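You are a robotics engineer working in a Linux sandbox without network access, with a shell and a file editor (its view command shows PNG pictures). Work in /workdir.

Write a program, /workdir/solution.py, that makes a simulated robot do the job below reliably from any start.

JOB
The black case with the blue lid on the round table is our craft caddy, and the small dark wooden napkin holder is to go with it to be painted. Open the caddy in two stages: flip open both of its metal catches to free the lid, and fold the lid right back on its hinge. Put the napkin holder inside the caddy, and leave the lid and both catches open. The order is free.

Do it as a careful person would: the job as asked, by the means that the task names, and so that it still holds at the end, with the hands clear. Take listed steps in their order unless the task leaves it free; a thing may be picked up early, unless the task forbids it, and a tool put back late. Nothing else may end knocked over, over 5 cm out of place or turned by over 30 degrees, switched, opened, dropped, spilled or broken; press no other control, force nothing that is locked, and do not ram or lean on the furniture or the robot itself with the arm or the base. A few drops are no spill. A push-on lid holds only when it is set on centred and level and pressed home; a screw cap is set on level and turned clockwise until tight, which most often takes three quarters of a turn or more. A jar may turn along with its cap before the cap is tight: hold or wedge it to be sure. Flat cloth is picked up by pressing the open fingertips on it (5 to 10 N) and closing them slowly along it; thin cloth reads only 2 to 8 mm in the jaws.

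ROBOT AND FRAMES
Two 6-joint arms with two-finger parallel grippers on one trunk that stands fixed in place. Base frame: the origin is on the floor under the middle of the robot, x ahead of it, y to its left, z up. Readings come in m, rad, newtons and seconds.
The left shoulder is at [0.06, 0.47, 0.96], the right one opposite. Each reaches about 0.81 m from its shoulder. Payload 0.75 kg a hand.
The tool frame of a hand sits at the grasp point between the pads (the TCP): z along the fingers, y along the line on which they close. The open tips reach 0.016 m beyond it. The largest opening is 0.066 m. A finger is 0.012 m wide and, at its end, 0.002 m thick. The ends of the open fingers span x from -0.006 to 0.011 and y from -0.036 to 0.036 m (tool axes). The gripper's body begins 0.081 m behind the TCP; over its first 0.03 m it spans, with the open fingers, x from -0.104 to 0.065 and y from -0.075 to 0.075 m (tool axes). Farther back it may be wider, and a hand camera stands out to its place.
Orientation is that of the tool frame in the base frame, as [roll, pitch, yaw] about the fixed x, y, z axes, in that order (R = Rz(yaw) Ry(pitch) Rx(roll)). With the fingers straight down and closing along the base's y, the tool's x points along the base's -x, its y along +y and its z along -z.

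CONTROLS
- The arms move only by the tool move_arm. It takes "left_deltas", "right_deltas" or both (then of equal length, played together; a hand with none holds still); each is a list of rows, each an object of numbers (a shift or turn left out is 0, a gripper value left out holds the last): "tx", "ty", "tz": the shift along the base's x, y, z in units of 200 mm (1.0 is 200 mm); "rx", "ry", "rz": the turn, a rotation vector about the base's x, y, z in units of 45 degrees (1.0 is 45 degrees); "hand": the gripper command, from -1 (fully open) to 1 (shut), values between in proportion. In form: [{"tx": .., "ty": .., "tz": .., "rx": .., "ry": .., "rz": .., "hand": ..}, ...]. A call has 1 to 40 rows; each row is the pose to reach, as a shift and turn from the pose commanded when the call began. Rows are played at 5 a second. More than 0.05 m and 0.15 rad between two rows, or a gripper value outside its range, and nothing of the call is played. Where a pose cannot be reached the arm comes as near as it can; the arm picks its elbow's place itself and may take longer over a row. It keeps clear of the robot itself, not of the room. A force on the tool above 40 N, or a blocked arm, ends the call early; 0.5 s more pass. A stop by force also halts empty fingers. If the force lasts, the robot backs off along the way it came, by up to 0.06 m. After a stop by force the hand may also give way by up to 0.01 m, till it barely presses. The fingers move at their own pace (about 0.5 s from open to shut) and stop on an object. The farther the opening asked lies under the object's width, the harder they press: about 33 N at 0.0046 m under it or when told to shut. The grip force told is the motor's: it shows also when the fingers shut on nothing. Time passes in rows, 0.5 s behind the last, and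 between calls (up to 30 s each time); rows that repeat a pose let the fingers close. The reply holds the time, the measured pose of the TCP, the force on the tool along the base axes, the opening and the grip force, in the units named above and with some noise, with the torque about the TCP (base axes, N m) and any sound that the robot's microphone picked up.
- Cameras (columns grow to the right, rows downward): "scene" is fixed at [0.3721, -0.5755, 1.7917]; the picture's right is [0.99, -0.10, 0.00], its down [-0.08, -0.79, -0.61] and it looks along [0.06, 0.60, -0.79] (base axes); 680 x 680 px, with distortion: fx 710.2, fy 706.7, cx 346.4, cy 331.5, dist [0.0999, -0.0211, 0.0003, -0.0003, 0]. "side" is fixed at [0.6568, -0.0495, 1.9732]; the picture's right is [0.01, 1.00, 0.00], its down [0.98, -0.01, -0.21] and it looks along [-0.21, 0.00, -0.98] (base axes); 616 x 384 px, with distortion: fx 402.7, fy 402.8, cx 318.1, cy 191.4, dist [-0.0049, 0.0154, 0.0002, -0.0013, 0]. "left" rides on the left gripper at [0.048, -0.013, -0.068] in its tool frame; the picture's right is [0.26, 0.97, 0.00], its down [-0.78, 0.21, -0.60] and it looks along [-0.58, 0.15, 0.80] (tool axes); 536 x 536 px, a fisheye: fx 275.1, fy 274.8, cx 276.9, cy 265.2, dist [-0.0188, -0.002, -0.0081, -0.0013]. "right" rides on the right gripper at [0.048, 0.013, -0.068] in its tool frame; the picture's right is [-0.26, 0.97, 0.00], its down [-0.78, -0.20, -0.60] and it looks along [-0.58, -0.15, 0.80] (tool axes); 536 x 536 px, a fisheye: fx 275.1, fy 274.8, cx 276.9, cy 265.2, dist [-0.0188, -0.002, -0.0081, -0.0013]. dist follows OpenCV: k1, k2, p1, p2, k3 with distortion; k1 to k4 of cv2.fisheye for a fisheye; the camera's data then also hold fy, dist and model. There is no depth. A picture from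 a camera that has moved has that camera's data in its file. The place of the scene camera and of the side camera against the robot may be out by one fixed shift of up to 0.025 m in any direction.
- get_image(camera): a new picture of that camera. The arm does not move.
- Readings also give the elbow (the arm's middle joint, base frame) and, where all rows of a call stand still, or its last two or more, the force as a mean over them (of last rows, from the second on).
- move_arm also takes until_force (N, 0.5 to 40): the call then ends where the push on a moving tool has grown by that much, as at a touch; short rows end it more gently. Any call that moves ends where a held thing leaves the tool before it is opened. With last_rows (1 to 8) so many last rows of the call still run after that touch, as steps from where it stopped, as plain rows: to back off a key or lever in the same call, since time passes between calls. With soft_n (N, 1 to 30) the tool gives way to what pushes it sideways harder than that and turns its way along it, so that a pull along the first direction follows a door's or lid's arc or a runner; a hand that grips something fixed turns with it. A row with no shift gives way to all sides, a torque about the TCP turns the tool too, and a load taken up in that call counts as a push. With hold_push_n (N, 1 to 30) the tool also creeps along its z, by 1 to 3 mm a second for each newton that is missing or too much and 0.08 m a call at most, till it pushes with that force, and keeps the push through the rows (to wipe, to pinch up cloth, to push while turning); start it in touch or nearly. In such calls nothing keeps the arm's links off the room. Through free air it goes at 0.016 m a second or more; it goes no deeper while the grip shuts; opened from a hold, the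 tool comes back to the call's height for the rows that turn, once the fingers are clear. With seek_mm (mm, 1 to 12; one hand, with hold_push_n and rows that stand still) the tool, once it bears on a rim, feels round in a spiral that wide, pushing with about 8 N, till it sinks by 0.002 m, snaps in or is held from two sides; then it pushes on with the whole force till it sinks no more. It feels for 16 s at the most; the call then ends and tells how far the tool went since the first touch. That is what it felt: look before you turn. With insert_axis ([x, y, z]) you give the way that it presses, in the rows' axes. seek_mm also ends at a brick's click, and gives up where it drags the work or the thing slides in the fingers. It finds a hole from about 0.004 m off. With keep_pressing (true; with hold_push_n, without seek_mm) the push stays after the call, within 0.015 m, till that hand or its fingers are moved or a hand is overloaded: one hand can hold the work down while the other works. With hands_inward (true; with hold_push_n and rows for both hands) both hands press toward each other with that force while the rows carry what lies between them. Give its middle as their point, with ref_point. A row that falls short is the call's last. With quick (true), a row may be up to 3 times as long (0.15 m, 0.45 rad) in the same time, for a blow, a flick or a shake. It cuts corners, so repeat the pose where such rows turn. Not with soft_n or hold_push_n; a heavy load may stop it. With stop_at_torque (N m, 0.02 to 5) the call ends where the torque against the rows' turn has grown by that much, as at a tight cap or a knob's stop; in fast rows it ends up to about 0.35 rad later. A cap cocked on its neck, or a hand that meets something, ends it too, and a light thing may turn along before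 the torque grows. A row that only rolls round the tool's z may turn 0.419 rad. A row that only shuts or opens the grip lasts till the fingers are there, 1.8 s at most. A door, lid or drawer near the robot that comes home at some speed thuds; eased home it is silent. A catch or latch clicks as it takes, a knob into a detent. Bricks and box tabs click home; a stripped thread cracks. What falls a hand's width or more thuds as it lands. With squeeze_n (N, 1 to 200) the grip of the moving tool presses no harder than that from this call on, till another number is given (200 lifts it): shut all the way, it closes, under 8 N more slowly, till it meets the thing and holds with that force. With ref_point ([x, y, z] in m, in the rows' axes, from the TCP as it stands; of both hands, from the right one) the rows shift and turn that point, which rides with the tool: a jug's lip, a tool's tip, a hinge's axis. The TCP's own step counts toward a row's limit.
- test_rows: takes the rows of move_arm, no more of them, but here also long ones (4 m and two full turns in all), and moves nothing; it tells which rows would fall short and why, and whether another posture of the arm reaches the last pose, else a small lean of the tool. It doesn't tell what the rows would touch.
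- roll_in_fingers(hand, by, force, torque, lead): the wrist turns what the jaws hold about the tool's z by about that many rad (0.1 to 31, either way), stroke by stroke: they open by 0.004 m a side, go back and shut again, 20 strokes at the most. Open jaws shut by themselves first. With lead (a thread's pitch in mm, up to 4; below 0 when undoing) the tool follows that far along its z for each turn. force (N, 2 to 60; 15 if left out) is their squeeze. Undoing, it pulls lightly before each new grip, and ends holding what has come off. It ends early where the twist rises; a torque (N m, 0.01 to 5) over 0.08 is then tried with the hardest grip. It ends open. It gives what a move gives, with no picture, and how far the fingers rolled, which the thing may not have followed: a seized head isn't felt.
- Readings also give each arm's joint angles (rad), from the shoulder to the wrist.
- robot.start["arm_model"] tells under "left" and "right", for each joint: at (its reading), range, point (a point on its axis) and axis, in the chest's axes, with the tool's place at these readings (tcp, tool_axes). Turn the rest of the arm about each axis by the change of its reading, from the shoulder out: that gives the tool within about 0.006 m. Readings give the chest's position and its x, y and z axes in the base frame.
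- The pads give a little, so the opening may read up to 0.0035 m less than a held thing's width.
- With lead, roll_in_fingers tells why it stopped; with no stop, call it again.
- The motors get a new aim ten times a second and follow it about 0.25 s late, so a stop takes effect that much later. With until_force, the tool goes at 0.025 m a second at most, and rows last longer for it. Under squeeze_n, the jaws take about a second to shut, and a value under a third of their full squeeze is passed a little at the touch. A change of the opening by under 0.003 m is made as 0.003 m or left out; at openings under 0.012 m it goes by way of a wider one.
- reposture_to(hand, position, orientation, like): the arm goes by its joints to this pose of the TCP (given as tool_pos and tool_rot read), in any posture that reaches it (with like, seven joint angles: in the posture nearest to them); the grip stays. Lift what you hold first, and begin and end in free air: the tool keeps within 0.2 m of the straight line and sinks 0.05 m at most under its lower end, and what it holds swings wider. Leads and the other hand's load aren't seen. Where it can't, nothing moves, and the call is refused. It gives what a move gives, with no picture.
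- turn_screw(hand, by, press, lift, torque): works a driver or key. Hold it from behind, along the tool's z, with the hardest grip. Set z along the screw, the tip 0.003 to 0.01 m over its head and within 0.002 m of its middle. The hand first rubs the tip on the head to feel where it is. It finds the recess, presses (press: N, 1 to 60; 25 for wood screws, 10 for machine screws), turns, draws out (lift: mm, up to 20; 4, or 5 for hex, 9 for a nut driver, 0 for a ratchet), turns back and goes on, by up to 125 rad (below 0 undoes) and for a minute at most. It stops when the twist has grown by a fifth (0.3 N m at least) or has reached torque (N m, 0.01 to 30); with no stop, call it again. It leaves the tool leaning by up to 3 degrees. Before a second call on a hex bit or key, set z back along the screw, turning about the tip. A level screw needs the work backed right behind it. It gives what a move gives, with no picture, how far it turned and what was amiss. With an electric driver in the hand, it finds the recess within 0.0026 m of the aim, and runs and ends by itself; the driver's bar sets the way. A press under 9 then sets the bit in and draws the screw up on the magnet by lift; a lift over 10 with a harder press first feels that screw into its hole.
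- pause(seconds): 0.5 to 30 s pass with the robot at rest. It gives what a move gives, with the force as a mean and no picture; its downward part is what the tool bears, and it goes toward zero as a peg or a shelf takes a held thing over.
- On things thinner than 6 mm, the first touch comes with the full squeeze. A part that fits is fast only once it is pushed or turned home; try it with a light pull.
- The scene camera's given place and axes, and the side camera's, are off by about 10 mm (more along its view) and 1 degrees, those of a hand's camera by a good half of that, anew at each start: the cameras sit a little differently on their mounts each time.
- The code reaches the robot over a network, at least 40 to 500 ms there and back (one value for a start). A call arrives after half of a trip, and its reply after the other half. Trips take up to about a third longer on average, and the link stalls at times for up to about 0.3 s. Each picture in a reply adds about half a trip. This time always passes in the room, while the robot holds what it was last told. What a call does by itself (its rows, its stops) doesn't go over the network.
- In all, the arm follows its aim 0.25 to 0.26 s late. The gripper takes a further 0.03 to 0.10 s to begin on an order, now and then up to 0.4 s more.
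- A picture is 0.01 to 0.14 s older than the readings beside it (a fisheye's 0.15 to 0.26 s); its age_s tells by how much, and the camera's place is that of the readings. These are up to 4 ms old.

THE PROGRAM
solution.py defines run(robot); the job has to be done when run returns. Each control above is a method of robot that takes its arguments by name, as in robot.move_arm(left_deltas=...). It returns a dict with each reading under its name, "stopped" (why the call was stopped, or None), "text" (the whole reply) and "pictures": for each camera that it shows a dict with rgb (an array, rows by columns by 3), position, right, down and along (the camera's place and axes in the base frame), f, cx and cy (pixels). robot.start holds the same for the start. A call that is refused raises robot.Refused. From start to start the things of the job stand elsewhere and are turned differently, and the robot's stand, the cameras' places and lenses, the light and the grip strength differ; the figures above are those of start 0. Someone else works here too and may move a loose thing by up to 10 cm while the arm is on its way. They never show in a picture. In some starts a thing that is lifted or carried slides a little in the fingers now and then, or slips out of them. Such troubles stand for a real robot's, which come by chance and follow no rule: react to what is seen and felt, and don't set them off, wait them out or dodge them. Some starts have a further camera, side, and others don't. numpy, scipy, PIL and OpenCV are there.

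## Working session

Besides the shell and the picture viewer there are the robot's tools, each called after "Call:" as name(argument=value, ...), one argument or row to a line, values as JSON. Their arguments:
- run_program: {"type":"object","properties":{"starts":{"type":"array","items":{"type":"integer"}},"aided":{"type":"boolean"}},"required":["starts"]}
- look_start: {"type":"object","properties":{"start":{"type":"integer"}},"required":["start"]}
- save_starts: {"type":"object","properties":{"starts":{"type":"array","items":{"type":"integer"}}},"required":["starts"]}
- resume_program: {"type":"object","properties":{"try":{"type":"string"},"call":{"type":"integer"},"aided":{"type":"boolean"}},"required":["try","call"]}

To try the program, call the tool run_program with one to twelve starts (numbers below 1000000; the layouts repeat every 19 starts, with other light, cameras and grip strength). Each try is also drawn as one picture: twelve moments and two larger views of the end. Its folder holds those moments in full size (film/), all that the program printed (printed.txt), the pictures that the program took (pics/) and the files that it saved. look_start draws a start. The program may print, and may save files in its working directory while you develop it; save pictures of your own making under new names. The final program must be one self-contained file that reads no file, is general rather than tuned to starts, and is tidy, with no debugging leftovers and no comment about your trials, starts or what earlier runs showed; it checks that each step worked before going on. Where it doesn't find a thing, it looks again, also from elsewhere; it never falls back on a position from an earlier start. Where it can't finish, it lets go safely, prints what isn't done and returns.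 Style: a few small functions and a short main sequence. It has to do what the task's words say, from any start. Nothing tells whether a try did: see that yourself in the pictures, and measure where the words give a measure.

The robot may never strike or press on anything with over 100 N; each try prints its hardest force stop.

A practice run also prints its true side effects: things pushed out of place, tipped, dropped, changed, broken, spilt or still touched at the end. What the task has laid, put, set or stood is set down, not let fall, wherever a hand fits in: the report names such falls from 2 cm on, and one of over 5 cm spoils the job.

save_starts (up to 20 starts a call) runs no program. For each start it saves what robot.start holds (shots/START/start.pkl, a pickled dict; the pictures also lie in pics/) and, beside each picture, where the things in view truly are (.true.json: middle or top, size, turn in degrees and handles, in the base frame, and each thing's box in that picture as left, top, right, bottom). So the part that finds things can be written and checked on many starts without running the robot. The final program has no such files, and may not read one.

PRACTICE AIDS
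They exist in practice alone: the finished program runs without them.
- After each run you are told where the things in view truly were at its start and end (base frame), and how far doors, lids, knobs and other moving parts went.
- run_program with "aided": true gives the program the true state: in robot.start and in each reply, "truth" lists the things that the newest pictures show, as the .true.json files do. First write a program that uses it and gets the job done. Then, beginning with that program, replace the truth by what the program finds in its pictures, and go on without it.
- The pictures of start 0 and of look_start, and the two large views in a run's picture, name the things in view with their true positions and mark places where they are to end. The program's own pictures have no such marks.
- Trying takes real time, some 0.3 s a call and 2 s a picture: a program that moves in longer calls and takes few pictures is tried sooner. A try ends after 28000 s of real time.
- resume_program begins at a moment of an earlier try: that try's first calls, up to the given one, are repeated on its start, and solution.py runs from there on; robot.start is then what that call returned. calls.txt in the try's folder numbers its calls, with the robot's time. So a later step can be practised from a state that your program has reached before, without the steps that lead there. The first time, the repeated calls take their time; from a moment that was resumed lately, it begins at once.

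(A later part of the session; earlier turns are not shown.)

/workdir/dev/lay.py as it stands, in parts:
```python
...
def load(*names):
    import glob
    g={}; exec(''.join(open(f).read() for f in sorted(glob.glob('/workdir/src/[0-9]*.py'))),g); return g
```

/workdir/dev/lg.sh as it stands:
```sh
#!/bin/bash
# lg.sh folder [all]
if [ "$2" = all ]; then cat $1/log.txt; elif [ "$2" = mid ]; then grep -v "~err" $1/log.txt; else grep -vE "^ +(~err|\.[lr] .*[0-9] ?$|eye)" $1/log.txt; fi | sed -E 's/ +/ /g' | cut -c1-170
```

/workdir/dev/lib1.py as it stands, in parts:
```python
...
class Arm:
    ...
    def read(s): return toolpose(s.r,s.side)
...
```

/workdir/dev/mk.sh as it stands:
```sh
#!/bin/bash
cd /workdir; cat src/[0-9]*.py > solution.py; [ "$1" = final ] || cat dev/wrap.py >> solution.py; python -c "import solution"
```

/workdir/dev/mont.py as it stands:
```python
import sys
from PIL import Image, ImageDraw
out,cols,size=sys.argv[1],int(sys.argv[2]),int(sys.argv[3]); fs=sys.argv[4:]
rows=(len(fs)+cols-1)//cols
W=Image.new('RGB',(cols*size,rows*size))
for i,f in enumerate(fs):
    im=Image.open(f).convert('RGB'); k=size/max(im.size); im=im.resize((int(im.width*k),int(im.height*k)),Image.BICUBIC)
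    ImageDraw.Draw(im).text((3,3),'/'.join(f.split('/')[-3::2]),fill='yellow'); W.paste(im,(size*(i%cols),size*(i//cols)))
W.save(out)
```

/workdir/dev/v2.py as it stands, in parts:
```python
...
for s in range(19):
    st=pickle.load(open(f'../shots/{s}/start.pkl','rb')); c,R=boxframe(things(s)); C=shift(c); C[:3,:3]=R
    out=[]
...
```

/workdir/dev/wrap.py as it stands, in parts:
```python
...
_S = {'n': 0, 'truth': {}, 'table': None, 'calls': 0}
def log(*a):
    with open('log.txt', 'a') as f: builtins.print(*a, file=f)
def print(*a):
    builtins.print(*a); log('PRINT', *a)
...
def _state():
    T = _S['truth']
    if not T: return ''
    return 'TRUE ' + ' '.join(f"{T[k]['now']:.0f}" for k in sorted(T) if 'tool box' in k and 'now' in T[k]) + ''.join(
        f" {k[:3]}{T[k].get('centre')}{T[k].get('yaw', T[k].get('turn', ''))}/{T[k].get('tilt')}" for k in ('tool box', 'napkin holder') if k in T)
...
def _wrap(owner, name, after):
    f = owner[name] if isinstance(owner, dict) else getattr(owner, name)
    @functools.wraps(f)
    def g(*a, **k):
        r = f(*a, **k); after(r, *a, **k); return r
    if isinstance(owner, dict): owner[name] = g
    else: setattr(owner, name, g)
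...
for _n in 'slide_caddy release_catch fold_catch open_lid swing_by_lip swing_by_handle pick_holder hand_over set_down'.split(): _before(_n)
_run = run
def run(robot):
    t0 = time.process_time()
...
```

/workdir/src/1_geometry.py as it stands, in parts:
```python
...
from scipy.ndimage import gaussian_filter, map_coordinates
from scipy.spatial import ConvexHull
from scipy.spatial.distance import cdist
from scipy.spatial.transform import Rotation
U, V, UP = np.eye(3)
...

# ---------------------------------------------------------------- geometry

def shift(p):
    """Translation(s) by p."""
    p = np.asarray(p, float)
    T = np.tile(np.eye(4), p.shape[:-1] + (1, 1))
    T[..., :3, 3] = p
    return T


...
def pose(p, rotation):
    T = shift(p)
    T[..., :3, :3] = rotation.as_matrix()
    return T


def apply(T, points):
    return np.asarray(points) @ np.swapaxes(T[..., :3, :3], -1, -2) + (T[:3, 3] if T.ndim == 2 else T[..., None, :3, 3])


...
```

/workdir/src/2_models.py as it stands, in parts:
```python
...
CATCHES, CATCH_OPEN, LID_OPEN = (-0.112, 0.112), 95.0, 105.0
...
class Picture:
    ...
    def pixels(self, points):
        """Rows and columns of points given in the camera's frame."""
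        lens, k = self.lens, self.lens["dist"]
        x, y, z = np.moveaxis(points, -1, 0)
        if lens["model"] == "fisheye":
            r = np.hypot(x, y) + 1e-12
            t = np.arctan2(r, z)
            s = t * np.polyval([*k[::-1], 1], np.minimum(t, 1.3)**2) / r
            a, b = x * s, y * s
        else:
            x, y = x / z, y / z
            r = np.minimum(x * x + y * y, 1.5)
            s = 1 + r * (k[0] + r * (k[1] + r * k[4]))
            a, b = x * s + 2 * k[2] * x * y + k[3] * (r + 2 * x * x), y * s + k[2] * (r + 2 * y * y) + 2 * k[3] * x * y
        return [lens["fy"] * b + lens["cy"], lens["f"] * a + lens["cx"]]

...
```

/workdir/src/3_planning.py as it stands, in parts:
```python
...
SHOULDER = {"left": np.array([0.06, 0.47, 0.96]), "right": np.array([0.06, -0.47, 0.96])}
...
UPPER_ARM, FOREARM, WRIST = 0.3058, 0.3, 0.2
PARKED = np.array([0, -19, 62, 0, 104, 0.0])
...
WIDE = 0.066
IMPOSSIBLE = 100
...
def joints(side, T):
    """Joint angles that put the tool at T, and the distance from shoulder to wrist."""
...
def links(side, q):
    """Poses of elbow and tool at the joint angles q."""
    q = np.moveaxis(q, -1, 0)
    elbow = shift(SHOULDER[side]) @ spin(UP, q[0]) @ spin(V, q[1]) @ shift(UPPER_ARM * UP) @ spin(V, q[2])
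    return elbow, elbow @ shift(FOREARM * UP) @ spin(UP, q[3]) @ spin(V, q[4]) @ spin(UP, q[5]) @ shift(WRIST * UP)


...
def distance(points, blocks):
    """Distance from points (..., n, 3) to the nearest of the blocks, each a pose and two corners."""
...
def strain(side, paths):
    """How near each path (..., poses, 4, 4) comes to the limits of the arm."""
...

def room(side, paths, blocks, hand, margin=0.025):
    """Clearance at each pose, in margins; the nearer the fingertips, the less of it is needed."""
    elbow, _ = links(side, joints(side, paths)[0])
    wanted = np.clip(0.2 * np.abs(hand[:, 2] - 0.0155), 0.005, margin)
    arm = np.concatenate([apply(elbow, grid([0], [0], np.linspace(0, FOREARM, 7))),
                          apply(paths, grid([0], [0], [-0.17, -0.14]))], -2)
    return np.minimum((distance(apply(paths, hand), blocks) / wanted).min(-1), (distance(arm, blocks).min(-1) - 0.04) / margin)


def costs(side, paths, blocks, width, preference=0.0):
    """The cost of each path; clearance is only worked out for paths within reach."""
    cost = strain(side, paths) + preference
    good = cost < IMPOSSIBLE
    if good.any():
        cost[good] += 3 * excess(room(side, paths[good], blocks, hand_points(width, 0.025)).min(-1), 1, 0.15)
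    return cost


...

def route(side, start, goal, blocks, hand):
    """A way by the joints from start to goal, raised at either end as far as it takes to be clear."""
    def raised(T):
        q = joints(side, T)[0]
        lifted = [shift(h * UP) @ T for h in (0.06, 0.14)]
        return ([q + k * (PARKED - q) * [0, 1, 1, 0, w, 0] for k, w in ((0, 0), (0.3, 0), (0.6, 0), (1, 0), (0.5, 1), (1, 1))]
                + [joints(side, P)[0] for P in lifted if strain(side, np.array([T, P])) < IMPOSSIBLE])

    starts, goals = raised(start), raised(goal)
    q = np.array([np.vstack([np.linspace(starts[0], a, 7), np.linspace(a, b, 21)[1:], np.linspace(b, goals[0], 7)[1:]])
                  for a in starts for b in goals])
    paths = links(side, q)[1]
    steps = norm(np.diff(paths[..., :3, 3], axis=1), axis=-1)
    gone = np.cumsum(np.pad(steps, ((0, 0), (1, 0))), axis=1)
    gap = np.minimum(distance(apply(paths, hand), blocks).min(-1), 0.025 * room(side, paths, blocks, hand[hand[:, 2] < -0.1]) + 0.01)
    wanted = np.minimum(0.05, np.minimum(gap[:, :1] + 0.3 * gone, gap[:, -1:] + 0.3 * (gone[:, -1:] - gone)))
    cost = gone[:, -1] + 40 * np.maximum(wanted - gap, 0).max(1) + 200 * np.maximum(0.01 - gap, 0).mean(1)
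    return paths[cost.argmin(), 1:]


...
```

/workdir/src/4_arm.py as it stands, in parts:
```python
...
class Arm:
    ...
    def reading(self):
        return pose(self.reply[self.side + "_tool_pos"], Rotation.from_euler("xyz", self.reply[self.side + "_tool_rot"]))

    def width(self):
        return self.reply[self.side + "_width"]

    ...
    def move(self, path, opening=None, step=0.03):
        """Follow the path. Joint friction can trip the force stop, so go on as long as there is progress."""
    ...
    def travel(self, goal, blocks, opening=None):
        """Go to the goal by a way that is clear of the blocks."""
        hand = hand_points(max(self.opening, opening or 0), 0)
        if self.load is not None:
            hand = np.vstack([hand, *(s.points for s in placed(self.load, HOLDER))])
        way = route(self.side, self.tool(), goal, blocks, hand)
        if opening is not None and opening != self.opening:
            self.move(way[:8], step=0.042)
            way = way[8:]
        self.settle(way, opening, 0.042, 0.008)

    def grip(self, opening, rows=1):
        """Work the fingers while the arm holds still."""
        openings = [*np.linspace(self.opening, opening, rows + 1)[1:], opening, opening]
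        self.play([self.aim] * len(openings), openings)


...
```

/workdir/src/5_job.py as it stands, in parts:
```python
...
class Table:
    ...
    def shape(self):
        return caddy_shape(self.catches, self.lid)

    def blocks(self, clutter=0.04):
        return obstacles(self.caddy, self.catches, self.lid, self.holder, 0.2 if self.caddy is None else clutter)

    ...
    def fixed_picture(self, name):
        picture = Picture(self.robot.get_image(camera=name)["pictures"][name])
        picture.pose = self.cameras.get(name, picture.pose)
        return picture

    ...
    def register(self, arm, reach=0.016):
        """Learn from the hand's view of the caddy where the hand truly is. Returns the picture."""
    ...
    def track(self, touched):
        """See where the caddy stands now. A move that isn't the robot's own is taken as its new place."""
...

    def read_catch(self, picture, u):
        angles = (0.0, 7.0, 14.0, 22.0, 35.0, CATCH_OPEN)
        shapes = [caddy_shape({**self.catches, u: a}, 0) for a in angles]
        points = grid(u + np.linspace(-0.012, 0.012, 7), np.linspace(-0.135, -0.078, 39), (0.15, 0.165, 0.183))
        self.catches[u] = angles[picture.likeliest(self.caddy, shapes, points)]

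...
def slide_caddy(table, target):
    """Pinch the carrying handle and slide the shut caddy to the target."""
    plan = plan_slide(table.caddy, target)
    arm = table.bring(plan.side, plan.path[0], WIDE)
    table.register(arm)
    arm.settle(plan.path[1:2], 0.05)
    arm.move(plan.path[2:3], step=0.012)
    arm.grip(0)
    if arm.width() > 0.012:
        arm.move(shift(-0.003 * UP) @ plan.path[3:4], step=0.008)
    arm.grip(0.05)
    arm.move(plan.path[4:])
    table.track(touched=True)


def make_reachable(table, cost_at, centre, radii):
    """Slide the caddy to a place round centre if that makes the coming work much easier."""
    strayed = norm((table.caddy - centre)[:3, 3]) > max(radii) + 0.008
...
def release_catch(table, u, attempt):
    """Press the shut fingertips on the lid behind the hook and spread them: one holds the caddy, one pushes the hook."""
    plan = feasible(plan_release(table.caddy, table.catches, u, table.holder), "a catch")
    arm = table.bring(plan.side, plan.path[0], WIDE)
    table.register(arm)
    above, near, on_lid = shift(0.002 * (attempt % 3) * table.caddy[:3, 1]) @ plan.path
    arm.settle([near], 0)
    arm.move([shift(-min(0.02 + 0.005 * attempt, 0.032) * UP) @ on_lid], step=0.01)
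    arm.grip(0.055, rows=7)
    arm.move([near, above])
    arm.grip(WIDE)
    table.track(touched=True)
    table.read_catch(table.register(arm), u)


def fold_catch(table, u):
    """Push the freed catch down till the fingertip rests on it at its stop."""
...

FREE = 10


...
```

```bash
cd /workdir; dev/lg.sh runs/013_start0 all | head -75; tail -1 runs/013_start0/log.txt
```

```text
 eye left [-1.4 3.3 -6. ]
 eye right [-2. 3.5 -7.4]
 .l #3 n33 tip[-412 564 459] F[ 2 -3 1] w65.9 d0.522 
 ~err [-2 -1 3] [0. 0. 0. 0. 0. 0.]
 .r #4 n33 tip[-26 -21 329] F[-12 -6 -7] w65.9 d0.552 
 ~err [0 3 0] [0. 0. 0. 0. 0. 0.]
 register r #5 m0.95 off[ -1.3 -31. 3.7] tw[-2.7 2.5 0.3]
 holder m0.74 (0.517,0.097,121) z0.830 TRUE -0 -0 -0 too[0.515, -0.152, 0.891]-15.0/0 nap[0.511, 0.102, 0.867]-57.0/0
 track m0.69 (0.518,-0.156,-16) away 0 TRUE -0 -0 -0 too[0.515, -0.152, 0.891]-15.0/0 nap[0.511, 0.102, 0.867]-57.0/0
== release_catch #7 0.112 0
 plan a catch right cost 1.7 z [ 0.66 -0.03 -0.75] d0.543
 .r #8 n33 tip[ 77 -104 251] F[3 2 7] w65.9 d0.520 
 ~err [-1 0 -2] [ 0.4 0.8 -1. -0.6 1. 0.4]
 register r #9 m0.67 off[-5.5 3.8 0.9] tw[-1.8 -2. 0.4]
 .r #10 n4 tip[120 -76 197] F[-20 -12 -8] w0.0 d0.554 
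 ~err [ 1 -1 2] [ 0.3 0.4 -0.2 -0.5 0.3 0.4]
 .r #11 n2 tip[119 -76 196] F[-13 -6 -3] w0.0 d0.554 
 ~err [ 1 -2 1] [ 0.2 0.2 -0.2 -0.4 -0. 0.5]
 .r #12 n2 tip[119 -76 196] F[-15 -10 -4] w0.0 d0.554 
 ~err [ 1 -2 1] [ 0. 0.2 -0.2 -0.4 -0. 0.4]
 .r #13 n2 tip[119 -75 196] F[-9 -7 -1] w0.0 d0.554 
 ~err [0 0 1] [-0.1 0.2 -0.3 -0.3 -0.1 0.3]
 .r #14 n5 tip[118 -77 182] F[ 6 7 22] w0.0 d0.542 
 ~err [-1 -2 19] [-0.2 0.2 -0.4 -0.3 -0.1 0.3]
 .r #15 n9 tip[123 -83 187] F[ 5 2 25] w53.1 d0.541 
 .r #16 n6 tip[ 75 -100 251] F[19 10 6] w54.6 d0.538 
 ~err [-3 4 -2] [-0.2 0.2 -0.4 -0.3 -0.1 0.3]
 .r #17 n3 tip[ 74 -100 251] F[6 4 6] w65.7 d0.539 
 track m0.65 (0.521,-0.153,-15) away 5 TRUE -0 25 -0 too[0.518, -0.149, 0.891]-14.0/0 nap[0.511, 0.102, 0.867]-57.0/0
 register r #19 m0.54 off[-7.9 4.1 1.2] tw[-1.5 -2.8 0.4]
 catches [0.0, 14.0] TRUE -0 25 -0 too[0.518, -0.149, 0.891]-14.0/0 nap[0.511, 0.102, 0.867]-57.0/0
== fold_catch #19 0.112
 plan a catch right cost 0.7 z [ 0.5 0.24 -0.83] d0.532
 .r #20 n33 tip[ 79 -133 255] F[19 8 8] w65.7 d0.533 
 ~err [-2 2 -2] [-0.2 0.2 -0.4 -0.3 -0.1 0.3]
 register r #21 m0.65 off[-2.7 -0.9 4.6] tw[-2.2 -2.7 0.4]
 .r #22 n4 tip[111 -81 200] F[-14 -6 -4] w0.0 d0.545 
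 ~err [0 4 2] [ 0.1 0.2 -0.3 -0.4 0.2 0.5]
 .r #23 n2 tip[111 -82 200] F[-14 -5 -3] w0.0 d0.545 
 ~err [0 3 2] [ 0.4 0.3 -0.5 -0.8 0.3 0.8]
 .r #24 n2 tip[113 -84 199] F[-10 -4 -2] w0.0 d0.545 
 ~err [1 1 1] [ 0.7 0.3 -0.8 -1.1 0.2 1.1]
 .r #25 n28 tip[ 112 -168 102] F[ 4 1 20] w0.0 d0.460 
 ~err [-1 -4 11] [ 0.7 0.4 -1. -1.1 0.2 1. ]
 .r #26 n9 tip[ 81 -136 258] F[-1 -1 -9] w0.0 d0.530 
 ~err [-1 -2 0] [ 0.7 0.4 -1. -1.1 0.2 1. ]
 .r #27 n3 tip[ 82 -136 259] F[9 3 6] w65.9 d0.530 
 track m0.64 (0.522,-0.153,-15) away 5 TRUE -0 95 -0 too[0.519, -0.149, 0.891]-14.0/0 nap[0.511, 0.102, 0.867]-57.0/0
 register r #29 m0.61 off[-3.3 -0.5 4.2] tw[-2.2 -2.7 0.4]
 catches [0.0, 22.0] TRUE -0 95 -0 too[0.519, -0.149, 0.891]-14.0/0 nap[0.511, 0.102, 0.867]-57.0/0
PRINT Setback: a catch isn't right open.
 track m0.65 (0.522,-0.153,-15) away 5 TRUE -0 95 -0 too[0.519, -0.149, 0.891]-14.0/0 nap[0.511, 0.102, 0.867]-57.0/0
== fold_catch #30 0.112
 plan a catch right cost 0.7 z [ 0.5 0.24 -0.83] d0.533
 .r #31 n33 tip[ 81 -135 260] F[-8 -2 -1] w65.9 d0.531 
 ~err [-1 -1 2] [ 0.6 0.3 -0.8 -1.1 0.3 0.8]
 register r #32 m0.70 off[-2.5 -0.6 4.2] tw[-2.2 -2.6 0.3]
 .r #33 n4 tip[112 -87 193] F[-18 -9 -4] w0.0 d0.544 
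 ~err [-1 -2 -5] [ 0.6 -0.1 -0.6 -0.9 0.1 0.8]
 .r #34 n2 tip[113 -85 198] F[-20 -8 -8] w0.0 d0.546 
 ~err [1 0 0] [ 0.5 0. -0.2 -0.9 0.1 0.7]
 .r #35 n28 tip[ 113 -165 102] F[ 4 3 18] w0.0 d0.462 
 ~err [ 0 -1 11] [ 0.4 0.2 -0.4 -0.9 0.1 0.7]
 .r #36 n9 tip[ 82 -134 259] F[ 0 -1 -9] w0.0 d0.532 
 ~err [0 1 1] [ 0.4 0.2 -0.4 -0.9 0.1 0.7]
 .r #37 n3 tip[ 83 -134 259] F[6 2 4] w65.9 d0.532 
 track m0.65 (0.523,-0.154,-15) away 5 TRUE -0 95 -0 too[0.52, -0.15, 0.891]-14.0/0 nap[0.511, 0.102, 0.867]-57.0/0
 register r #39 m0.73 off[-2.7 -0.4 4.2] tw[-2.1 -2.7 0.4]
 catches [0.0, 22.0] TRUE -0 95 -0 too[0.52, -0.15, 0.891]-14.0/0 nap[0.511, 0.102, 0.867]-57.0/0
PRINT Setback: a catch isn't right open.
 track m0.65 (0.523,-0.154,-15) away 5 TRUE -0 95 -0 too[0.52, -0.15, 0.891]-14.0/0 nap[0.511, 0.102, 0.867]-57.0/0
== fold_catch #40 0.112
 plan a catch right cost 0.7 z [ 0.5 0.24 -0.83] d0.533
 .r #41 n33 tip[ 80 -134 260] F[-3 0 -6] w65.9 d0.532 
 ~err [-1 1 3] [ 0.4 0.2 -0.6 -0.8 0.1 0.6]
END TRUE -0 95 -0 too[0.524, -0.151, 0.891]-13.0/0 nap[0.511, 0.102, 0.867]-57.0/0 cpu 10s
```

```bash
cd /workdir; ls runs/013_start0 | head -30; python dev/mont.py view/m1.png 4 450 runs/013_start0/ov005_reg.jpg runs/013_start0/ov009_reg.jpg runs/013_start0/ov019_reg.jpg runs/013_start0/ov029_reg.jpg
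```

```text
calls.txt
film
film.png
log.txt
ov005_reg.jpg
ov006_hold.jpg
ov009_reg.jpg
ov019_reg.jpg
ov021_reg.jpg
ov029_reg.jpg
ov032_reg.jpg
ov039_reg.jpg
ov042_reg.jpg
ov050_reg.jpg
ov053_reg.jpg
ov060_reg.jpg
ov063_reg.jpg
ov070_reg.jpg
ov073_reg.jpg
ov080_reg.jpg
pics
printed.txt
solution.py
```

View /workdir/view/m1.png

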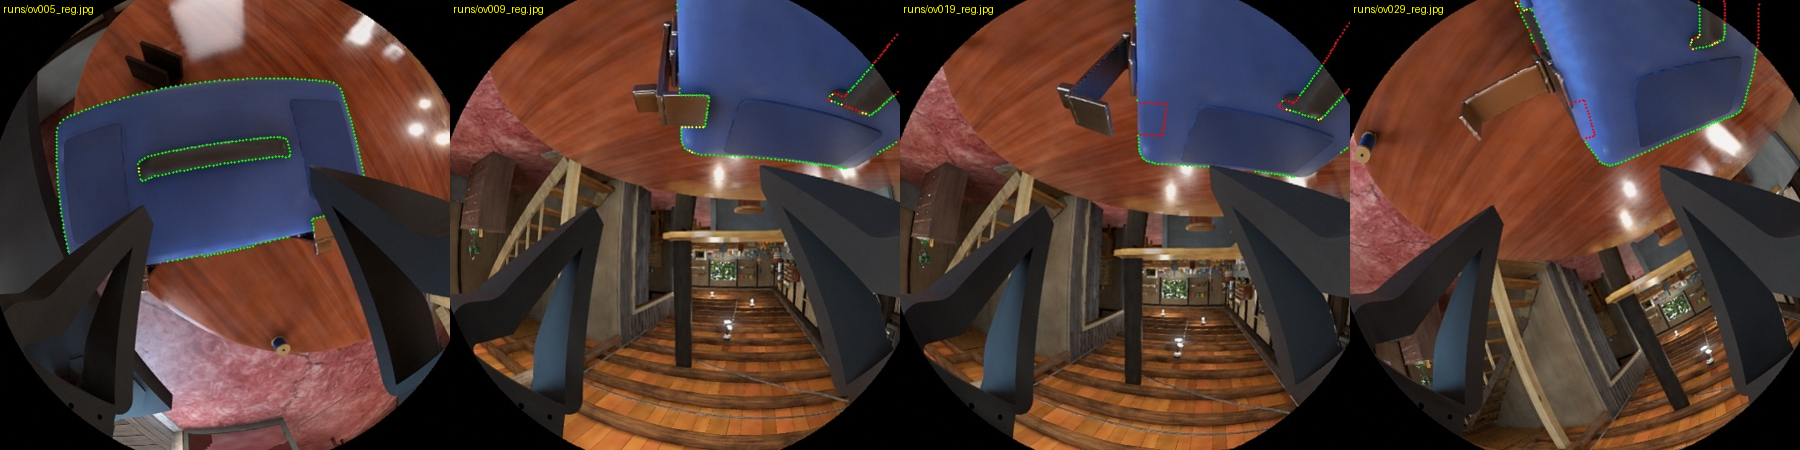

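```bash
cd /workdir/src; python - <<'E'
import pickle,numpy as np
for s in (0,5,9,13):
  for c in('left','right'):
    p=pickle.load(open(f'../shots/{s}/start.pkl','rb'))['pictures'][c]; y,x=np.indices(p['rgb'].shape[:2]); r=np.hypot(x-p['cx'],y-p['cy'])/p['f']; m=p['rgb'].max(2)
    print([int(np.median(m[(r>a)&(r<a+.01)])) for a in np.arange(0.98,1.14,0.02)],end=' ')
  print()
def rep(f,a,b):
    s=open(f).read(); assert s.count(a)==1,(f,a,s.count(a)); open(f,'w').write(s.replace(a,b))
rep('2_models.py','s = t * np.polyval([*k[::-1], 1], np.minimum(t, 1.3)**2) / r','s = np.where(t < 1.07, t * np.polyval([*k[::-1], 1], t * t), 9) / r')
rep('5_job.py','''    def read_catch(self, picture, u):
        angles = (0.0, 7.0, 14.0, 22.0, 35.0, CATCH_OPEN)
''','''    def read_catch(self, arm, u):
        """See from the hand how much of the lid the hook still covers."""
        angles = (FREED, 12.0, 6.0, 0.0)
        self.catches[u] = FREED
        picture = self.register(arm)
''')
rep('5_job.py','''    table.track(touched=True)
    table.read_catch(table.register(arm), u)


def fold''','''    table.track(touched=True)
    table.read_catch(arm, u)


def fold''')
rep('5_job.py','''    arm.grip(WIDE)
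    table.track(touched=True)
    table.read_catch(table.register(arm), u)
    if table.catches[u] == CATCH_OPEN and not 0.004 < held_up < 0.024:
        table.catches[u] = 60.0
''','''    arm.grip(WIDE)
    table.track(touched=True)
    table.read_catch(arm, u)
    if table.catches[u] >= FREE and 0.005 < held_up < 0.021:
        table.catches[u] = CATCH_OPEN
''')
rep('5_job.py','FREE = 10\n','FREE, FREED = 10, 22.0\n')
E
cd ../dev; ./mk.sh
```

```text
[71, 70, 76, 69, 60, 1, 1, 1] [69, 72, 66, 68, 57, 0, 0, 0] 
[65, 62, 65, 56, 43, 1, 1, 1] [87, 87, 81, 80, 63, 1, 1, 1] 
[57, 61, 64, 66, 63, 1, 1, 1] [75, 76, 74, 67, 59, 0, 0, 0] 
[69, 73, 79, 61, 48, 0, 0, 0] [108, 108, 110, 105, 89, 0, 0, 1] 
```

Call:
run_program(
  starts=[0,12],
  aided=true,
)

```text
start 0: the program ran to its end; ended at 416 s after 164 calls; force stops 0; side effects: napkin holder is still touched; picture: runs/014_start0/film.png
truly, at the start (base frame, m): left catch of the tool box middle [0.378, -0.231, 0.987], turned to -0.0 degrees (shut 0.0, open 95.0); right catch of the tool box middle [0.594, -0.289, 0.987], turned to -0.0 degrees (shut 0.0, open 95.0); tool box lid middle [0.515, -0.153, 0.997], turned to -0.0 degrees (shut 0.0, open 105.0); napkin holder middle [0.511, 0.102, 0.867], turned -57.0 degrees; tool box middle [0.515, -0.152, 0.891], turned -15.0 degrees; blue reel of thread middle [0.5, -0.522, 0.85], turned 90.0 degrees
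truly, at the end (base frame, m): left catch of the tool box middle [0.392, -0.291, 0.93], turned to 95.0 degrees (shut 0.0, open 95.0); right catch of the tool box middle [0.612, -0.334, 0.93], turned to 95.0 degrees (shut 0.0, open 95.0); tool box lid middle [0.566, 0.021, 1.047], turned to 105.0 degrees (shut 0.0, open 105.0); napkin holder middle [0.28, 0.452, 1.269], turned 11.0 degrees; tool box middle [0.533, -0.151, 0.891], turned -11.0 degrees
truly, parts that move: left catch of the tool box turns from 0 (shut) to 95 (open) degrees: -0 at the start, -0 to 95 on the way, 95 at the end; right catch of the tool box turns from 0 (shut) to 95 (open) degrees: -0 at the start, -0 to 95 on the way, 95 at the end; tool box lid turns from 0 (shut) to 105 (open) degrees: -0 at the start, -0 to 105 on the way, 105 at the end
Setback: the lid isn't right back.
Setback: the other hand missed the napkin holder.
Setback: the other hand missed the napkin holder.
Setback: the other hand missed the napkin holder.
Setback: the other hand missed the napkin holder.
Setback: the other hand missed the napkin holder.
Not done: stow_holder failed.

start 12: the program ran to its end; ended at 212 s after 94 calls; force stops 0; side effects: none; picture: runs/014_start12/film.png
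truly, at the start (base frame, m): left catch of the tool box middle [0.412, 0.116, 0.987], turned to -0.0 degrees (shut 0.0, open 95.0); right catch of the tool box middle [0.369, -0.104, 0.987], turned to -0.0 degrees (shut 0.0, open 95.0); tool box lid middle [0.499, -0.016, 0.997], turned to -0.0 degrees (shut 0.0, open 105.0); napkin holder middle [0.484, 0.289, 0.867], turned 15.0 degrees; tool box middle [0.5, -0.016, 0.891], turned -101.0 degrees; blue reel of thread middle [0.461, -0.4, 0.85], turned 90.0 degrees
truly, at the end (base frame, m): left catch of the tool box middle [0.368, 0.128, 0.93], turned to 95.0 degrees (shut 0.0, open 95.0); right catch of the tool box middle [0.325, -0.092, 0.93], turned to 95.0 degrees (shut 0.0, open 95.0); tool box lid middle [0.679, -0.046, 1.047], turned to 105.0 degrees (shut 0.0, open 105.0); napkin holder middle [0.521, -0.021, 0.871], turned -71.0 degrees; tool box middle [0.508, -0.013, 0.891], turned -101.0 degrees
truly, parts that move: left catch of the tool box turns from 0 (shut) to 95 (open) degrees: -0 at the start, -0 to 95 on the way, 95 at the end; right catch of the tool box turns from 0 (shut) to 95 (open) degrees: -0 at the start, -0 to 95 on the way, 95 at the end; tool box lid turns from 0 (shut) to 105 (open) degrees: -0 at the start, -0 to 105 on the way, 105 at the end
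```

```bash
cd /workdir; dev/lg.sh runs/014_start0 mid | sed -n '/== open_lid/,$p' | head -90
```

```text
== open_lid #53 0
 track m0.82 (0.529,-0.145,-17) away 15 TRUE 95 95 -0 too[0.526, -0.141, 0.891]-16.0/0 nap[0.511, 0.102, 0.867]-57.0/0
 holder m0.71 (0.518,0.097,121) z0.830 TRUE 95 95 -0 too[0.526, -0.141, 0.891]-16.0/0 nap[0.511, 0.102, 0.867]-57.0/0
 plan the lid right cost 0.4 z [ 0.17 0.98 -0.14] d0.521
 .r #56 n33 tip[ 1 -158 160] F[ 3 -2 5] w65.9 d0.341 
 register r #57 m0.65 off[ 11. -19.1 -6.8] tw[ 1.1 -1.1 0.4]
== swing_by_lip #57
 .r #58 n4 tip[ -2 -126 107] F[ 4 -1 5] w0.0 d0.331 
 .r #59 n2 tip[ -2 -126 106] F[0 0 2] w0.0 d0.331 
 .r #60 n2 tip[ -3 -125 106] F[-11 0 3] w0.0 d0.332 
 .r #61 n2 tip[ -2 -125 107] F[-10 0 1] w0.0 d0.332 
 > heard: click
 .r #62 n35 tip[ 3 95 316] F[-15 -11 -5] w0.0 d0.529 
 .r #63 n9 tip[ 2 58 362] F[10 7 0] w0.0 d0.534 
 .r #64 n25 tip[-147 -389 462] F[ 2 2 -8] w65.9 d0.531 
 .r #65 n2 tip[-148 -387 461] F[ 5 4 16] w65.9 d0.530 
 lid 0.0 TRUE 95 95 -0 too[0.529, -0.135, 0.891]-16.0/0 nap[0.511, 0.102, 0.867]-57.0/0
 track m0.95 (0.532,-0.139,-17) away 22 TRUE 95 95 -0 too[0.529, -0.135, 0.891]-16.0/0 nap[0.511, 0.102, 0.867]-57.0/0
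PRINT Setback: the lid isn't right back.
== open_lid #67 1
 track m0.95 (0.532,-0.139,-17) away 22 TRUE 95 95 -0 too[0.529, -0.135, 0.891]-16.0/0 nap[0.511, 0.102, 0.867]-57.0/0
 holder m0.72 (0.518,0.097,121) z0.830 TRUE 95 95 -0 too[0.529, -0.135, 0.891]-16.0/0 nap[0.511, 0.102, 0.867]-57.0/0
 plan the lid right cost 0.4 z [ 0.17 0.98 -0.14] d0.526
 .r #70 n33 tip[ -1 -155 159] F[ 3 -2 5] w65.9 d0.331 
 register r #71 m0.79 off[ 5.6 -14.1 -6.9] tw[ 2.1 -2.9 0. ]
== swing_by_lip #71
 .r #72 n3 tip[ -2 -122 109] F[-11 -2 5] w0.0 d0.347 
 .r #73 n2 tip[ -1 -123 110] F[-8 1 5] w0.0 d0.349 
 .r #74 n2 tip[ 0 -124 110] F[-11 1 6] w0.0 d0.349 
 .r #75 n35 tip[ 2 95 300] F[-17 -11 -5] w0.0 d0.534 
 .r #76 n10 tip[ 4 58 334] F[ 7 5 -3] w0.0 d0.536 
 .r #77 n25 tip[-148 -397 454] F[ 1 -3 -10] w65.5 d0.533 
 lid 105.0 TRUE 95 95 105 too[0.531, -0.132, 0.891]-16.0/0 nap[0.511, 0.102, 0.867]-57.0/0
 track m0.94 (0.534,-0.136,-17) away 25 TRUE 95 95 105 too[0.531, -0.132, 0.891]-16.0/0 nap[0.511, 0.102, 0.867]-57.0/0
 track m0.94 (0.534,-0.136,-17) away 25 TRUE 95 95 105 too[0.531, -0.132, 0.891]-16.0/0 nap[0.511, 0.102, 0.867]-57.0/0
 holder m0.44 (0.453,0.641,87) z0.830 TRUE 95 95 105 too[0.531, -0.132, 0.891]-16.0/0 nap[0.511, 0.102, 0.867]-57.0/0
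 holder m0.00 None TRUE 95 95 105 too[0.531, -0.132, 0.891]-16.0/0 nap[0.511, 0.102, 0.867]-57.0/0
 .l #83 n33 tip[-101 251 143] F[3 0 6] w65.9 d0.518 
 holder m0.91 (0.503,0.104,123) z0.828 TRUE 95 95 105 too[0.531, -0.132, 0.891]-16.0/0 nap[0.511, 0.102, 0.867]-57.0/0
== pick_holder #84
 pick (np.float64(9.930405526544739), 'left', np.int64(5)) [-60. -1. 180.]
 .l #86 n53 tip[-139 284 122] F[11 -6 -2] w65.9 d0.457 
 holder m0.82 (0.504,0.105,123) z0.823 TRUE 95 95 105 too[0.531, -0.132, 0.891]-16.0/0 nap[0.511, 0.102, 0.867]-57.0/0
 .l #88 n6 tip[-131 287 65] F[ 1 -2 5] w39.9 d0.367 
 .l #89 n2 tip[-133 286 63] F[-10 2 3] w39.9 d0.367 
 .l #90 n2 tip[-130 284 66] F[-10 6 4] w39.9 d0.369 
 .l #91 n5 tip[-90 246 44] F[-11 7 4] w39.9 d0.410 
 .l #92 n3 tip[-89 246 44] F[-9 4 6] w6.3 d0.410 
 .l #93 n4 tip[-88 248 80] F[ 2 0 -9] w6.3 d0.417 
== hand_over #93
 .l #94 n39 tip[-159 -53 223] F[ 2 -2 6] w6.3 d0.536 
 .l #95 n2 tip[-158 -50 217] F[ 2 -2 3] w6.3 d0.535 
 .l #96 n2 tip[-158 -46 212] F[ 2 -4 2] w6.3 d0.533 
 .l #97 n2 tip[-156 -45 212] F[ 2 -4 0] w6.3 d0.534 
 .l #98 n2 tip[-156 -44 211] F[ 4 -9 2] w6.3 d0.533 
 .l #99 n2 tip[-156 -44 211] F[ 6 -14 2] w6.3 d0.533 
 .r #100 n11 tip[-133 -371 435] F[-1 -2 9] w65.5 d0.532 
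 .r #101 n27 tip[-122 -136 265] F[ 2 -1 6] w39.5 d0.512 
 .r #102 n2 tip[-123 -136 262] F[4 0 7] w39.5 d0.510 
 .r #103 n6 tip[-150 -110 223] F[17 -8 12] w39.5 d0.476 
 .r #104 n3 tip[-162 -103 223] F[4 0 3] w0.0 d0.476 
 .r #105 n3 tip[-162 -103 223] F[8 3 6] w24.6 d0.476 
 .r #106 n4 tip[-122 -135 266] F[-16 -4 -9] w39.9 d0.510 
PRINT Setback: the other hand missed the napkin holder.
 track m0.72 (0.535,-0.155,-12) away 17 TRUE 95 95 105 too[0.533, -0.151, 0.891]-11.0/0 nap[0.348, -0.171, 1.04]-60.0/39
== hand_over #107
 .r #108 n9 tip[-131 -130 289] F[ 0 1 -8] w39.9 d0.514 
 .r #109 n27 tip[-187 -364 461] F[ 1 -2 -3] w65.9 d0.533 
 .l #110 n33 tip[-167 -15 215] F[ 2 -3 -10] w6.3 d0.533 
 .l #111 n2 tip[-165 -13 216] F[ 4 -7 -7] w6.3 d0.534 
 .r #112 n11 tip[-168 -336 438] F[-1 -1 9] w65.9 d0.529 
 .r #113 n26 tip[-141 -108 262] F[3 0 6] w39.9 d0.508 
 .r #114 n2 tip[-141 -107 261] F[-6 -3 0] w39.9 d0.509 
 .r #115 n6 tip[-160 -81 226] F[ 17 -10 14] w39.9 d0.478 
 .r #116 n3 tip[-173 -71 225] F[4 2 4] w0.0 d0.477 
 .r #117 n3 tip[-173 -71 225] F[0 0 3] w18.3 d0.477 
 .r #118 n4 tip[-137 -106 266] F[-15 -4 -8] w39.9 d0.511 
PRINT Setback: the other hand missed the napkin holder.
 track m0.71 (0.535,-0.155,-12) away 17 TRUE 95 95 105 too[0.533, -0.151, 0.891]-11.0/0 nap[0.347, -0.169, 1.055]-60.0/45
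== hand_over #119
 .r #120 n9 tip[-129 -129 289] F[ 4 3 -4] w39.9 d0.515 
 .r #121 n27 tip[-187 -365 461] F[3 3 4] w65.9 d0.533 
 .l #122 n33 tip[-166 -13 234] F[ 6 -13 2] w6.3 d0.534 
 .l #123 n2 tip[-167 -13 231] F[ 3 -7 3] w6.3 d0.534 
 .l #124 n2 tip[-165 -12 228] F[-2 6 0] w6.3 d0.534 
 .l #125 n2 tip[-165 -14 219] F[-5 10 -1] w6.3 d0.534 
 .l #126 n2 tip[-165 -14 219] F[1 0 4] w6.3 d0.534 
 .r #127 n11 tip[-168 -335 438] F[0 2 8] w65.9 d0.530 
 .r #128 n26 tip[-141 -107 262] F[ 2 -2 6] w39.9 d0.509 
 .r #129 n2 tip[-141 -107 262] F[ 2 -1 5] w39.9 d0.509 
```

View /workdir/runs/014_start0/film.png

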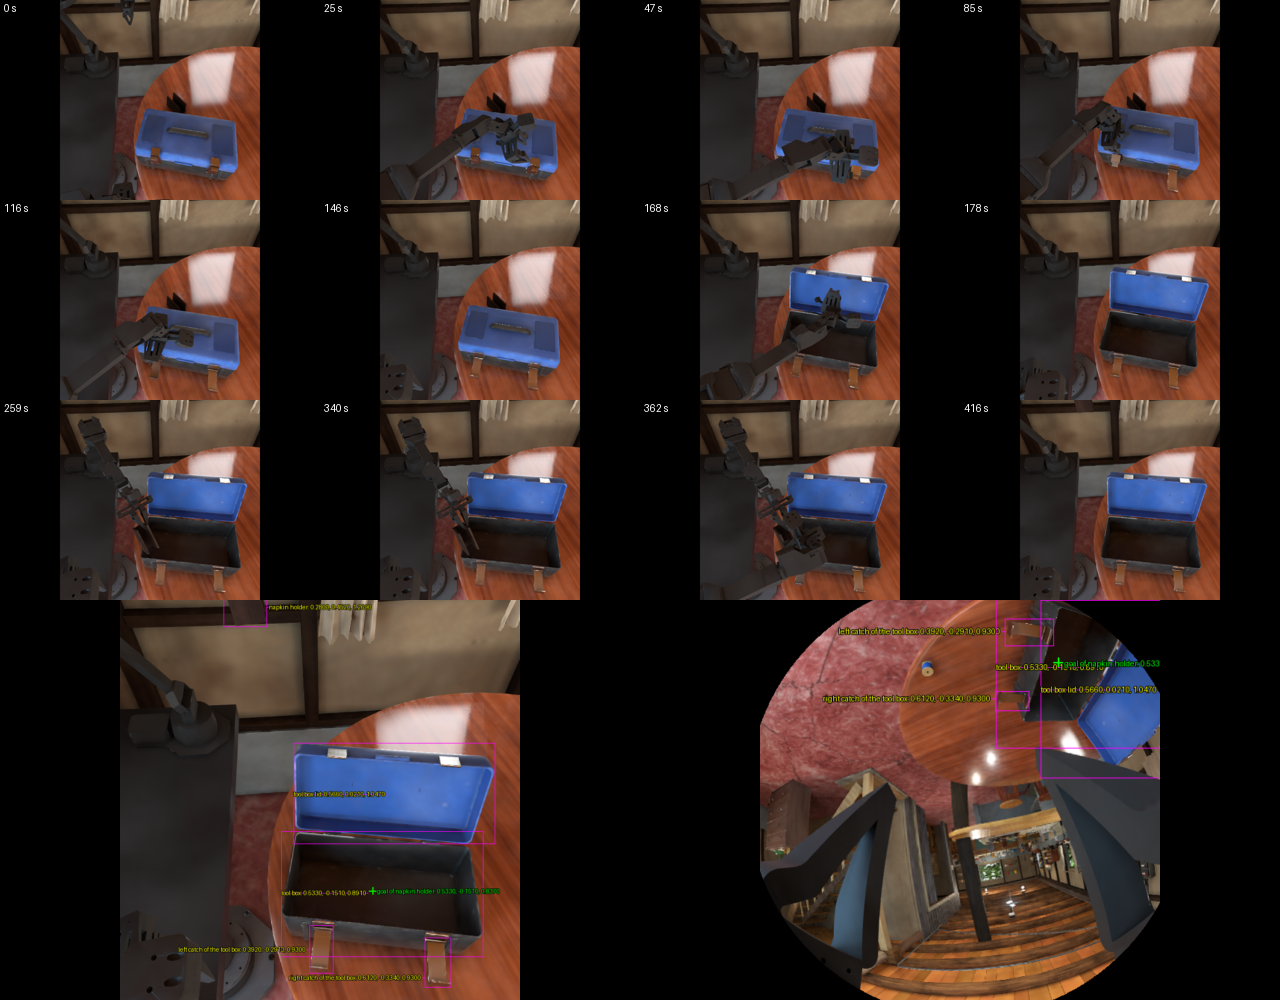

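```bash
cd /workdir; ls runs/014_start0/film runs/014_start0/pics | grep -v json | tr '\n' ' '; sed -n '90,110p' runs/014_start0/calls.txt | cut -c1-150; python dev/mont.py view/m1.png 4 450 runs/014_start0/ov057_reg.jpg runs/014_start0/ov071_reg.jpg runs/014_start0/ov087_hold.jpg $(ls runs/014_start0/pics/*scene.png | sed -n '12p')
```

```text
runs/014_start0/film: 00_0s.png 01_25s.png 02_47s.png 03_85s.png 04_116s.png 05_146s.png 06_168s.png 07_178s.png 08_259s.png 09_340s.png 10_362s.png 11_416s.png  runs/014_start0/pics: 000_left.png 000_right.png 000_scene.png 000_side.png 001_scene.png 002_side.png 007_right.png 008_scene.png 009_scene.png 012_right.png 023_scene.png 024_right.png 027_right.png 035_scene.png 036_right.png 037_scene.png 041_right.png 052_scene.png 053_right.png 057_right.png 065_scene.png 066_right.png 067_scene.png 068_scene.png 071_right.png 082_scene.png 083_scene.png 084_scene.png 085_scene.png 088_right.png 096_scene.png 097_scene.png 098_scene.png 099_scene.png 100_side.png 102_left.png 106_left.png 129_scene.png 143_scene.png 160_scene.png 175_scene.png 90 203.4 s move_arm
91 205.1 s move_arm
92 206.6 s move_arm
93 208.0 s move_arm
94 216.7 s move_arm
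95 217.8 s move_arm
96 218.8 s move_arm
97 219.9 s move_arm
98 220.9 s move_arm
99 222.0 s move_arm
100 225.0 s move_arm
101 231.0 s move_arm
102 232.1 s move_arm
103 234.0 s move_arm
104 235.4 s move_arm
105 241.5 s move_arm
106 243.0 s move_arm
107 243.1 s get_image
108 246.0 s move_arm
109 252.1 s move_arm
110 259.4 s move_arm
```

View /workdir/view/m1.png

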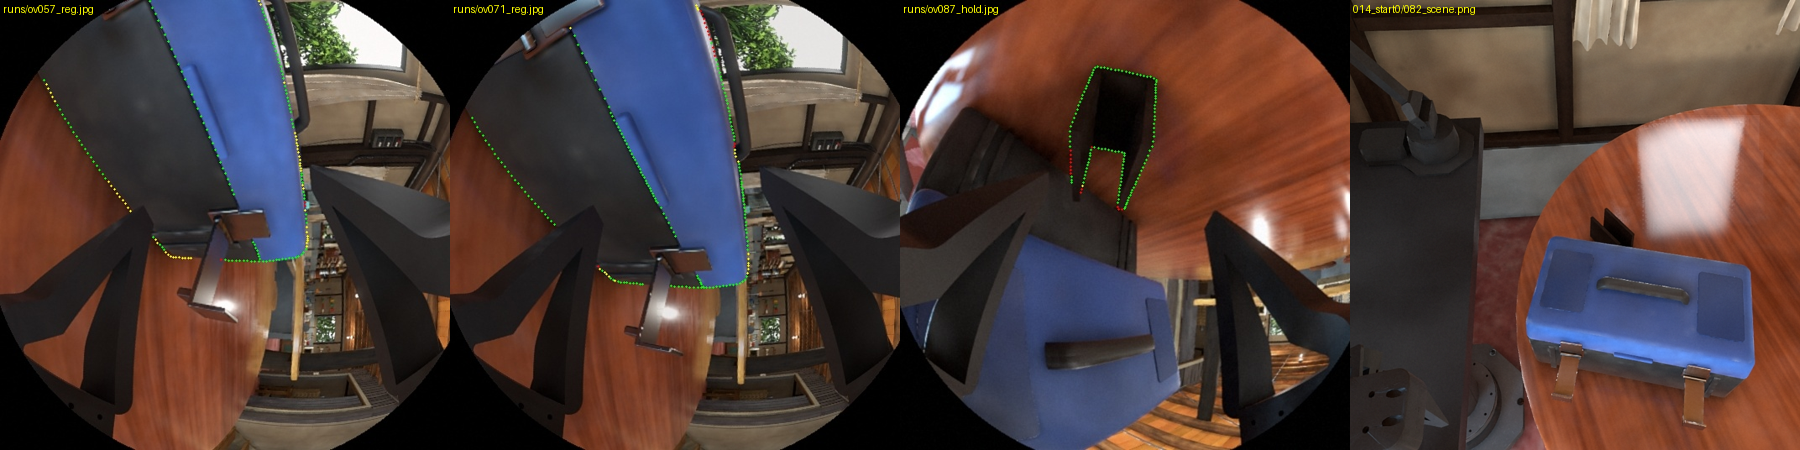

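```bash
cd /workdir/src; cat > ../dev/ed.py <<'E'
def rep(f,a,b):
    f='/workdir/src/'+f if '/' not in f else f
    s=open(f).read(); assert s.count(a)==1,(f,a,s.count(a)); open(f,'w').write(s.replace(a,b))
def cut(f,a,b,new):
    f='/workdir/src/'+f if '/' not in f else f
    s=open(f).read(); assert s.count(a)==1,(f,a,s.count(a)); i=s.index(a); j=s.index(b,i+1) if b else len(s); open(f,'w').write(s[:i]+new+s[j:])
E
cd ../dev; python - <<'E'
from ed import *
rep('1_geometry.py','from scipy.spatial import ConvexHull\n','from scipy.sparse.csgraph import dijkstra\nfrom scipy.spatial import ConvexHull\n')
cut('3_planning.py','def room(','def costs(','''def arm_gap(side, paths, blocks):
    """Clearance of forearm and wrist at each pose."""
    elbow, _ = links(side, joints(side, paths)[0])
    spine = [apply(elbow, np.outer(np.linspace(0, FOREARM, 7), UP)), apply(paths, np.outer([-0.17, -0.14], UP))]
    return distance(np.concatenate(spine, -2), blocks).min(-1) - 0.04


def room(side, paths, blocks, hand, margin=0.025):
    """Clearance at each pose, in margins; the nearer the fingertips, the less of it is needed."""
    wanted = np.clip(0.2 * np.abs(hand[:, 2] - 0.0155), 0.005, margin)
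    return np.minimum((distance(apply(paths, hand), blocks) / wanted).min(-1), arm_gap(side, paths, blocks) / margin)


''')
cut('3_planning.py','def route(','\n\n# ------','''def detours(side, T):
    """Joint angles near T that are drawn back, sideways or up."""
    q = joints(side, T)[0]
    home = (SHOULDER[side] - T[:3, 3]) * [1, 1, 0]
    home /= norm(home)
    ways = np.array([UP, home, -T[:3, 2], 0.7 * (home + UP), np.cross(UP, home), np.cross(home, UP)])
    moved = shift(np.vstack([0.07 * ways, 0.16 * ways])) @ T
    drawn = [q + k * (PARKED - q) * [0, 1, 1, 0, wrist, 0] for k, wrist in ((0.5, 0), (1, 0), (1, 1))]
    return [*joints(side, moved[strain(side, np.stack([moved, [T] * len(moved)], 1)) < IMPOSSIBLE])[0], *drawn]


def route(side, start, goal, blocks, hand):
    """The shortest way by the joints from start to goal that keeps the hand's points well clear of the blocks."""
    def gap(poses):
        return np.minimum(distance(apply(poses, hand), blocks).min(-1), arm_gap(side, poses, blocks))

    ends = np.array([start, goal])
    for extra in ([], detours(side, start) + detours(side, goal)):
        nodes = np.array([*joints(side, ends)[0], *extra])
        i, j = np.triu_indices(len(nodes), 1)
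        legs = links(side, np.linspace(nodes[i], nodes[j], 13, axis=1))[1]
        from_ends = norm(legs[..., None, :3, 3] - ends[:, :3, 3], axis=-1)
        lack = np.maximum(np.minimum(0.06, (gap(ends) + 0.3 * from_ends).min(-1)) - gap(legs), 0)
        if lack.max() < 0.003:
            break
    length = 0.02 + norm(np.diff(legs[..., :3, 3], axis=1), axis=-1).sum(1) + 0.001 * np.abs(nodes[i] - nodes[j]).max(1)
    graph = np.zeros((len(nodes), len(nodes)))
    graph[i, j] = length * (1 + 30 * lack.mean(1)) + 1500 * lack.max(1)**2
    before = dijkstra(graph, directed=False, indices=1, return_predecessors=True)[1]
    chain = [0]
    while chain[-1] != 1:
        chain.append(before[chain[-1]])
    return links(side, np.vstack([np.linspace(nodes[a], nodes[b], 11)[1:] for a, b in zip(chain, chain[1:])]))[1]
''')
rep('4_arm.py','''            self.move(way[:8], step=0.042)
            way = way[8:]
''','''            self.move(way[:4], step=0.042)
            way = way[4:]
''')
s=open('wrap.py').read()
s=s.replace("_run = run\n","""def _routed(way, side, start, goal, blocks, hand):
    g = np.minimum(distance(apply(way, hand), blocks).min(-1), arm_gap(side, way, blocks))
    log(f'  route {side[0]} legs {len(way)//10} gap min {1000*g.min():.0f} ends {1000*g[0]:.0f} {1000*g[-1]:.0f}')
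_wrap(globals(), 'route', _routed)
_SAG = []
def _sagged(r, arm, *a, **k):
    import inspect
    _SAG.append((arm.side, inspect.stack()[2].function, joints(arm.side, arm.aim)[0], joints(arm.side, arm.reading())[0], joints(arm.side, arm.goal)[0], arm.way.copy(), arm.bias.copy(), arm.load is not None))
    pickle.dump(_SAG, open('sag.pkl', 'wb'))
_wrap(Arm, 'move', _sagged)
def _gripped(r, arm, opening, **k):
    if opening == 0 and _S['table'].lid > 0:
        for c in ('left', 'right', 'scene'):
            cv2.imwrite(f"ov{_S['calls']-1:03d}_grip_{c}.jpg", arm.robot.get_image(camera=c)['pictures'][c]['rgb'][..., ::-1])
        log('  gripped', f'{1000*arm.width():.1f}', _state())
_wrap(Arm, 'grip', _gripped)
_run = run
""")
open('wrap.py','w').write(s)
E
./mk.sh
```

```text
(no output)
```

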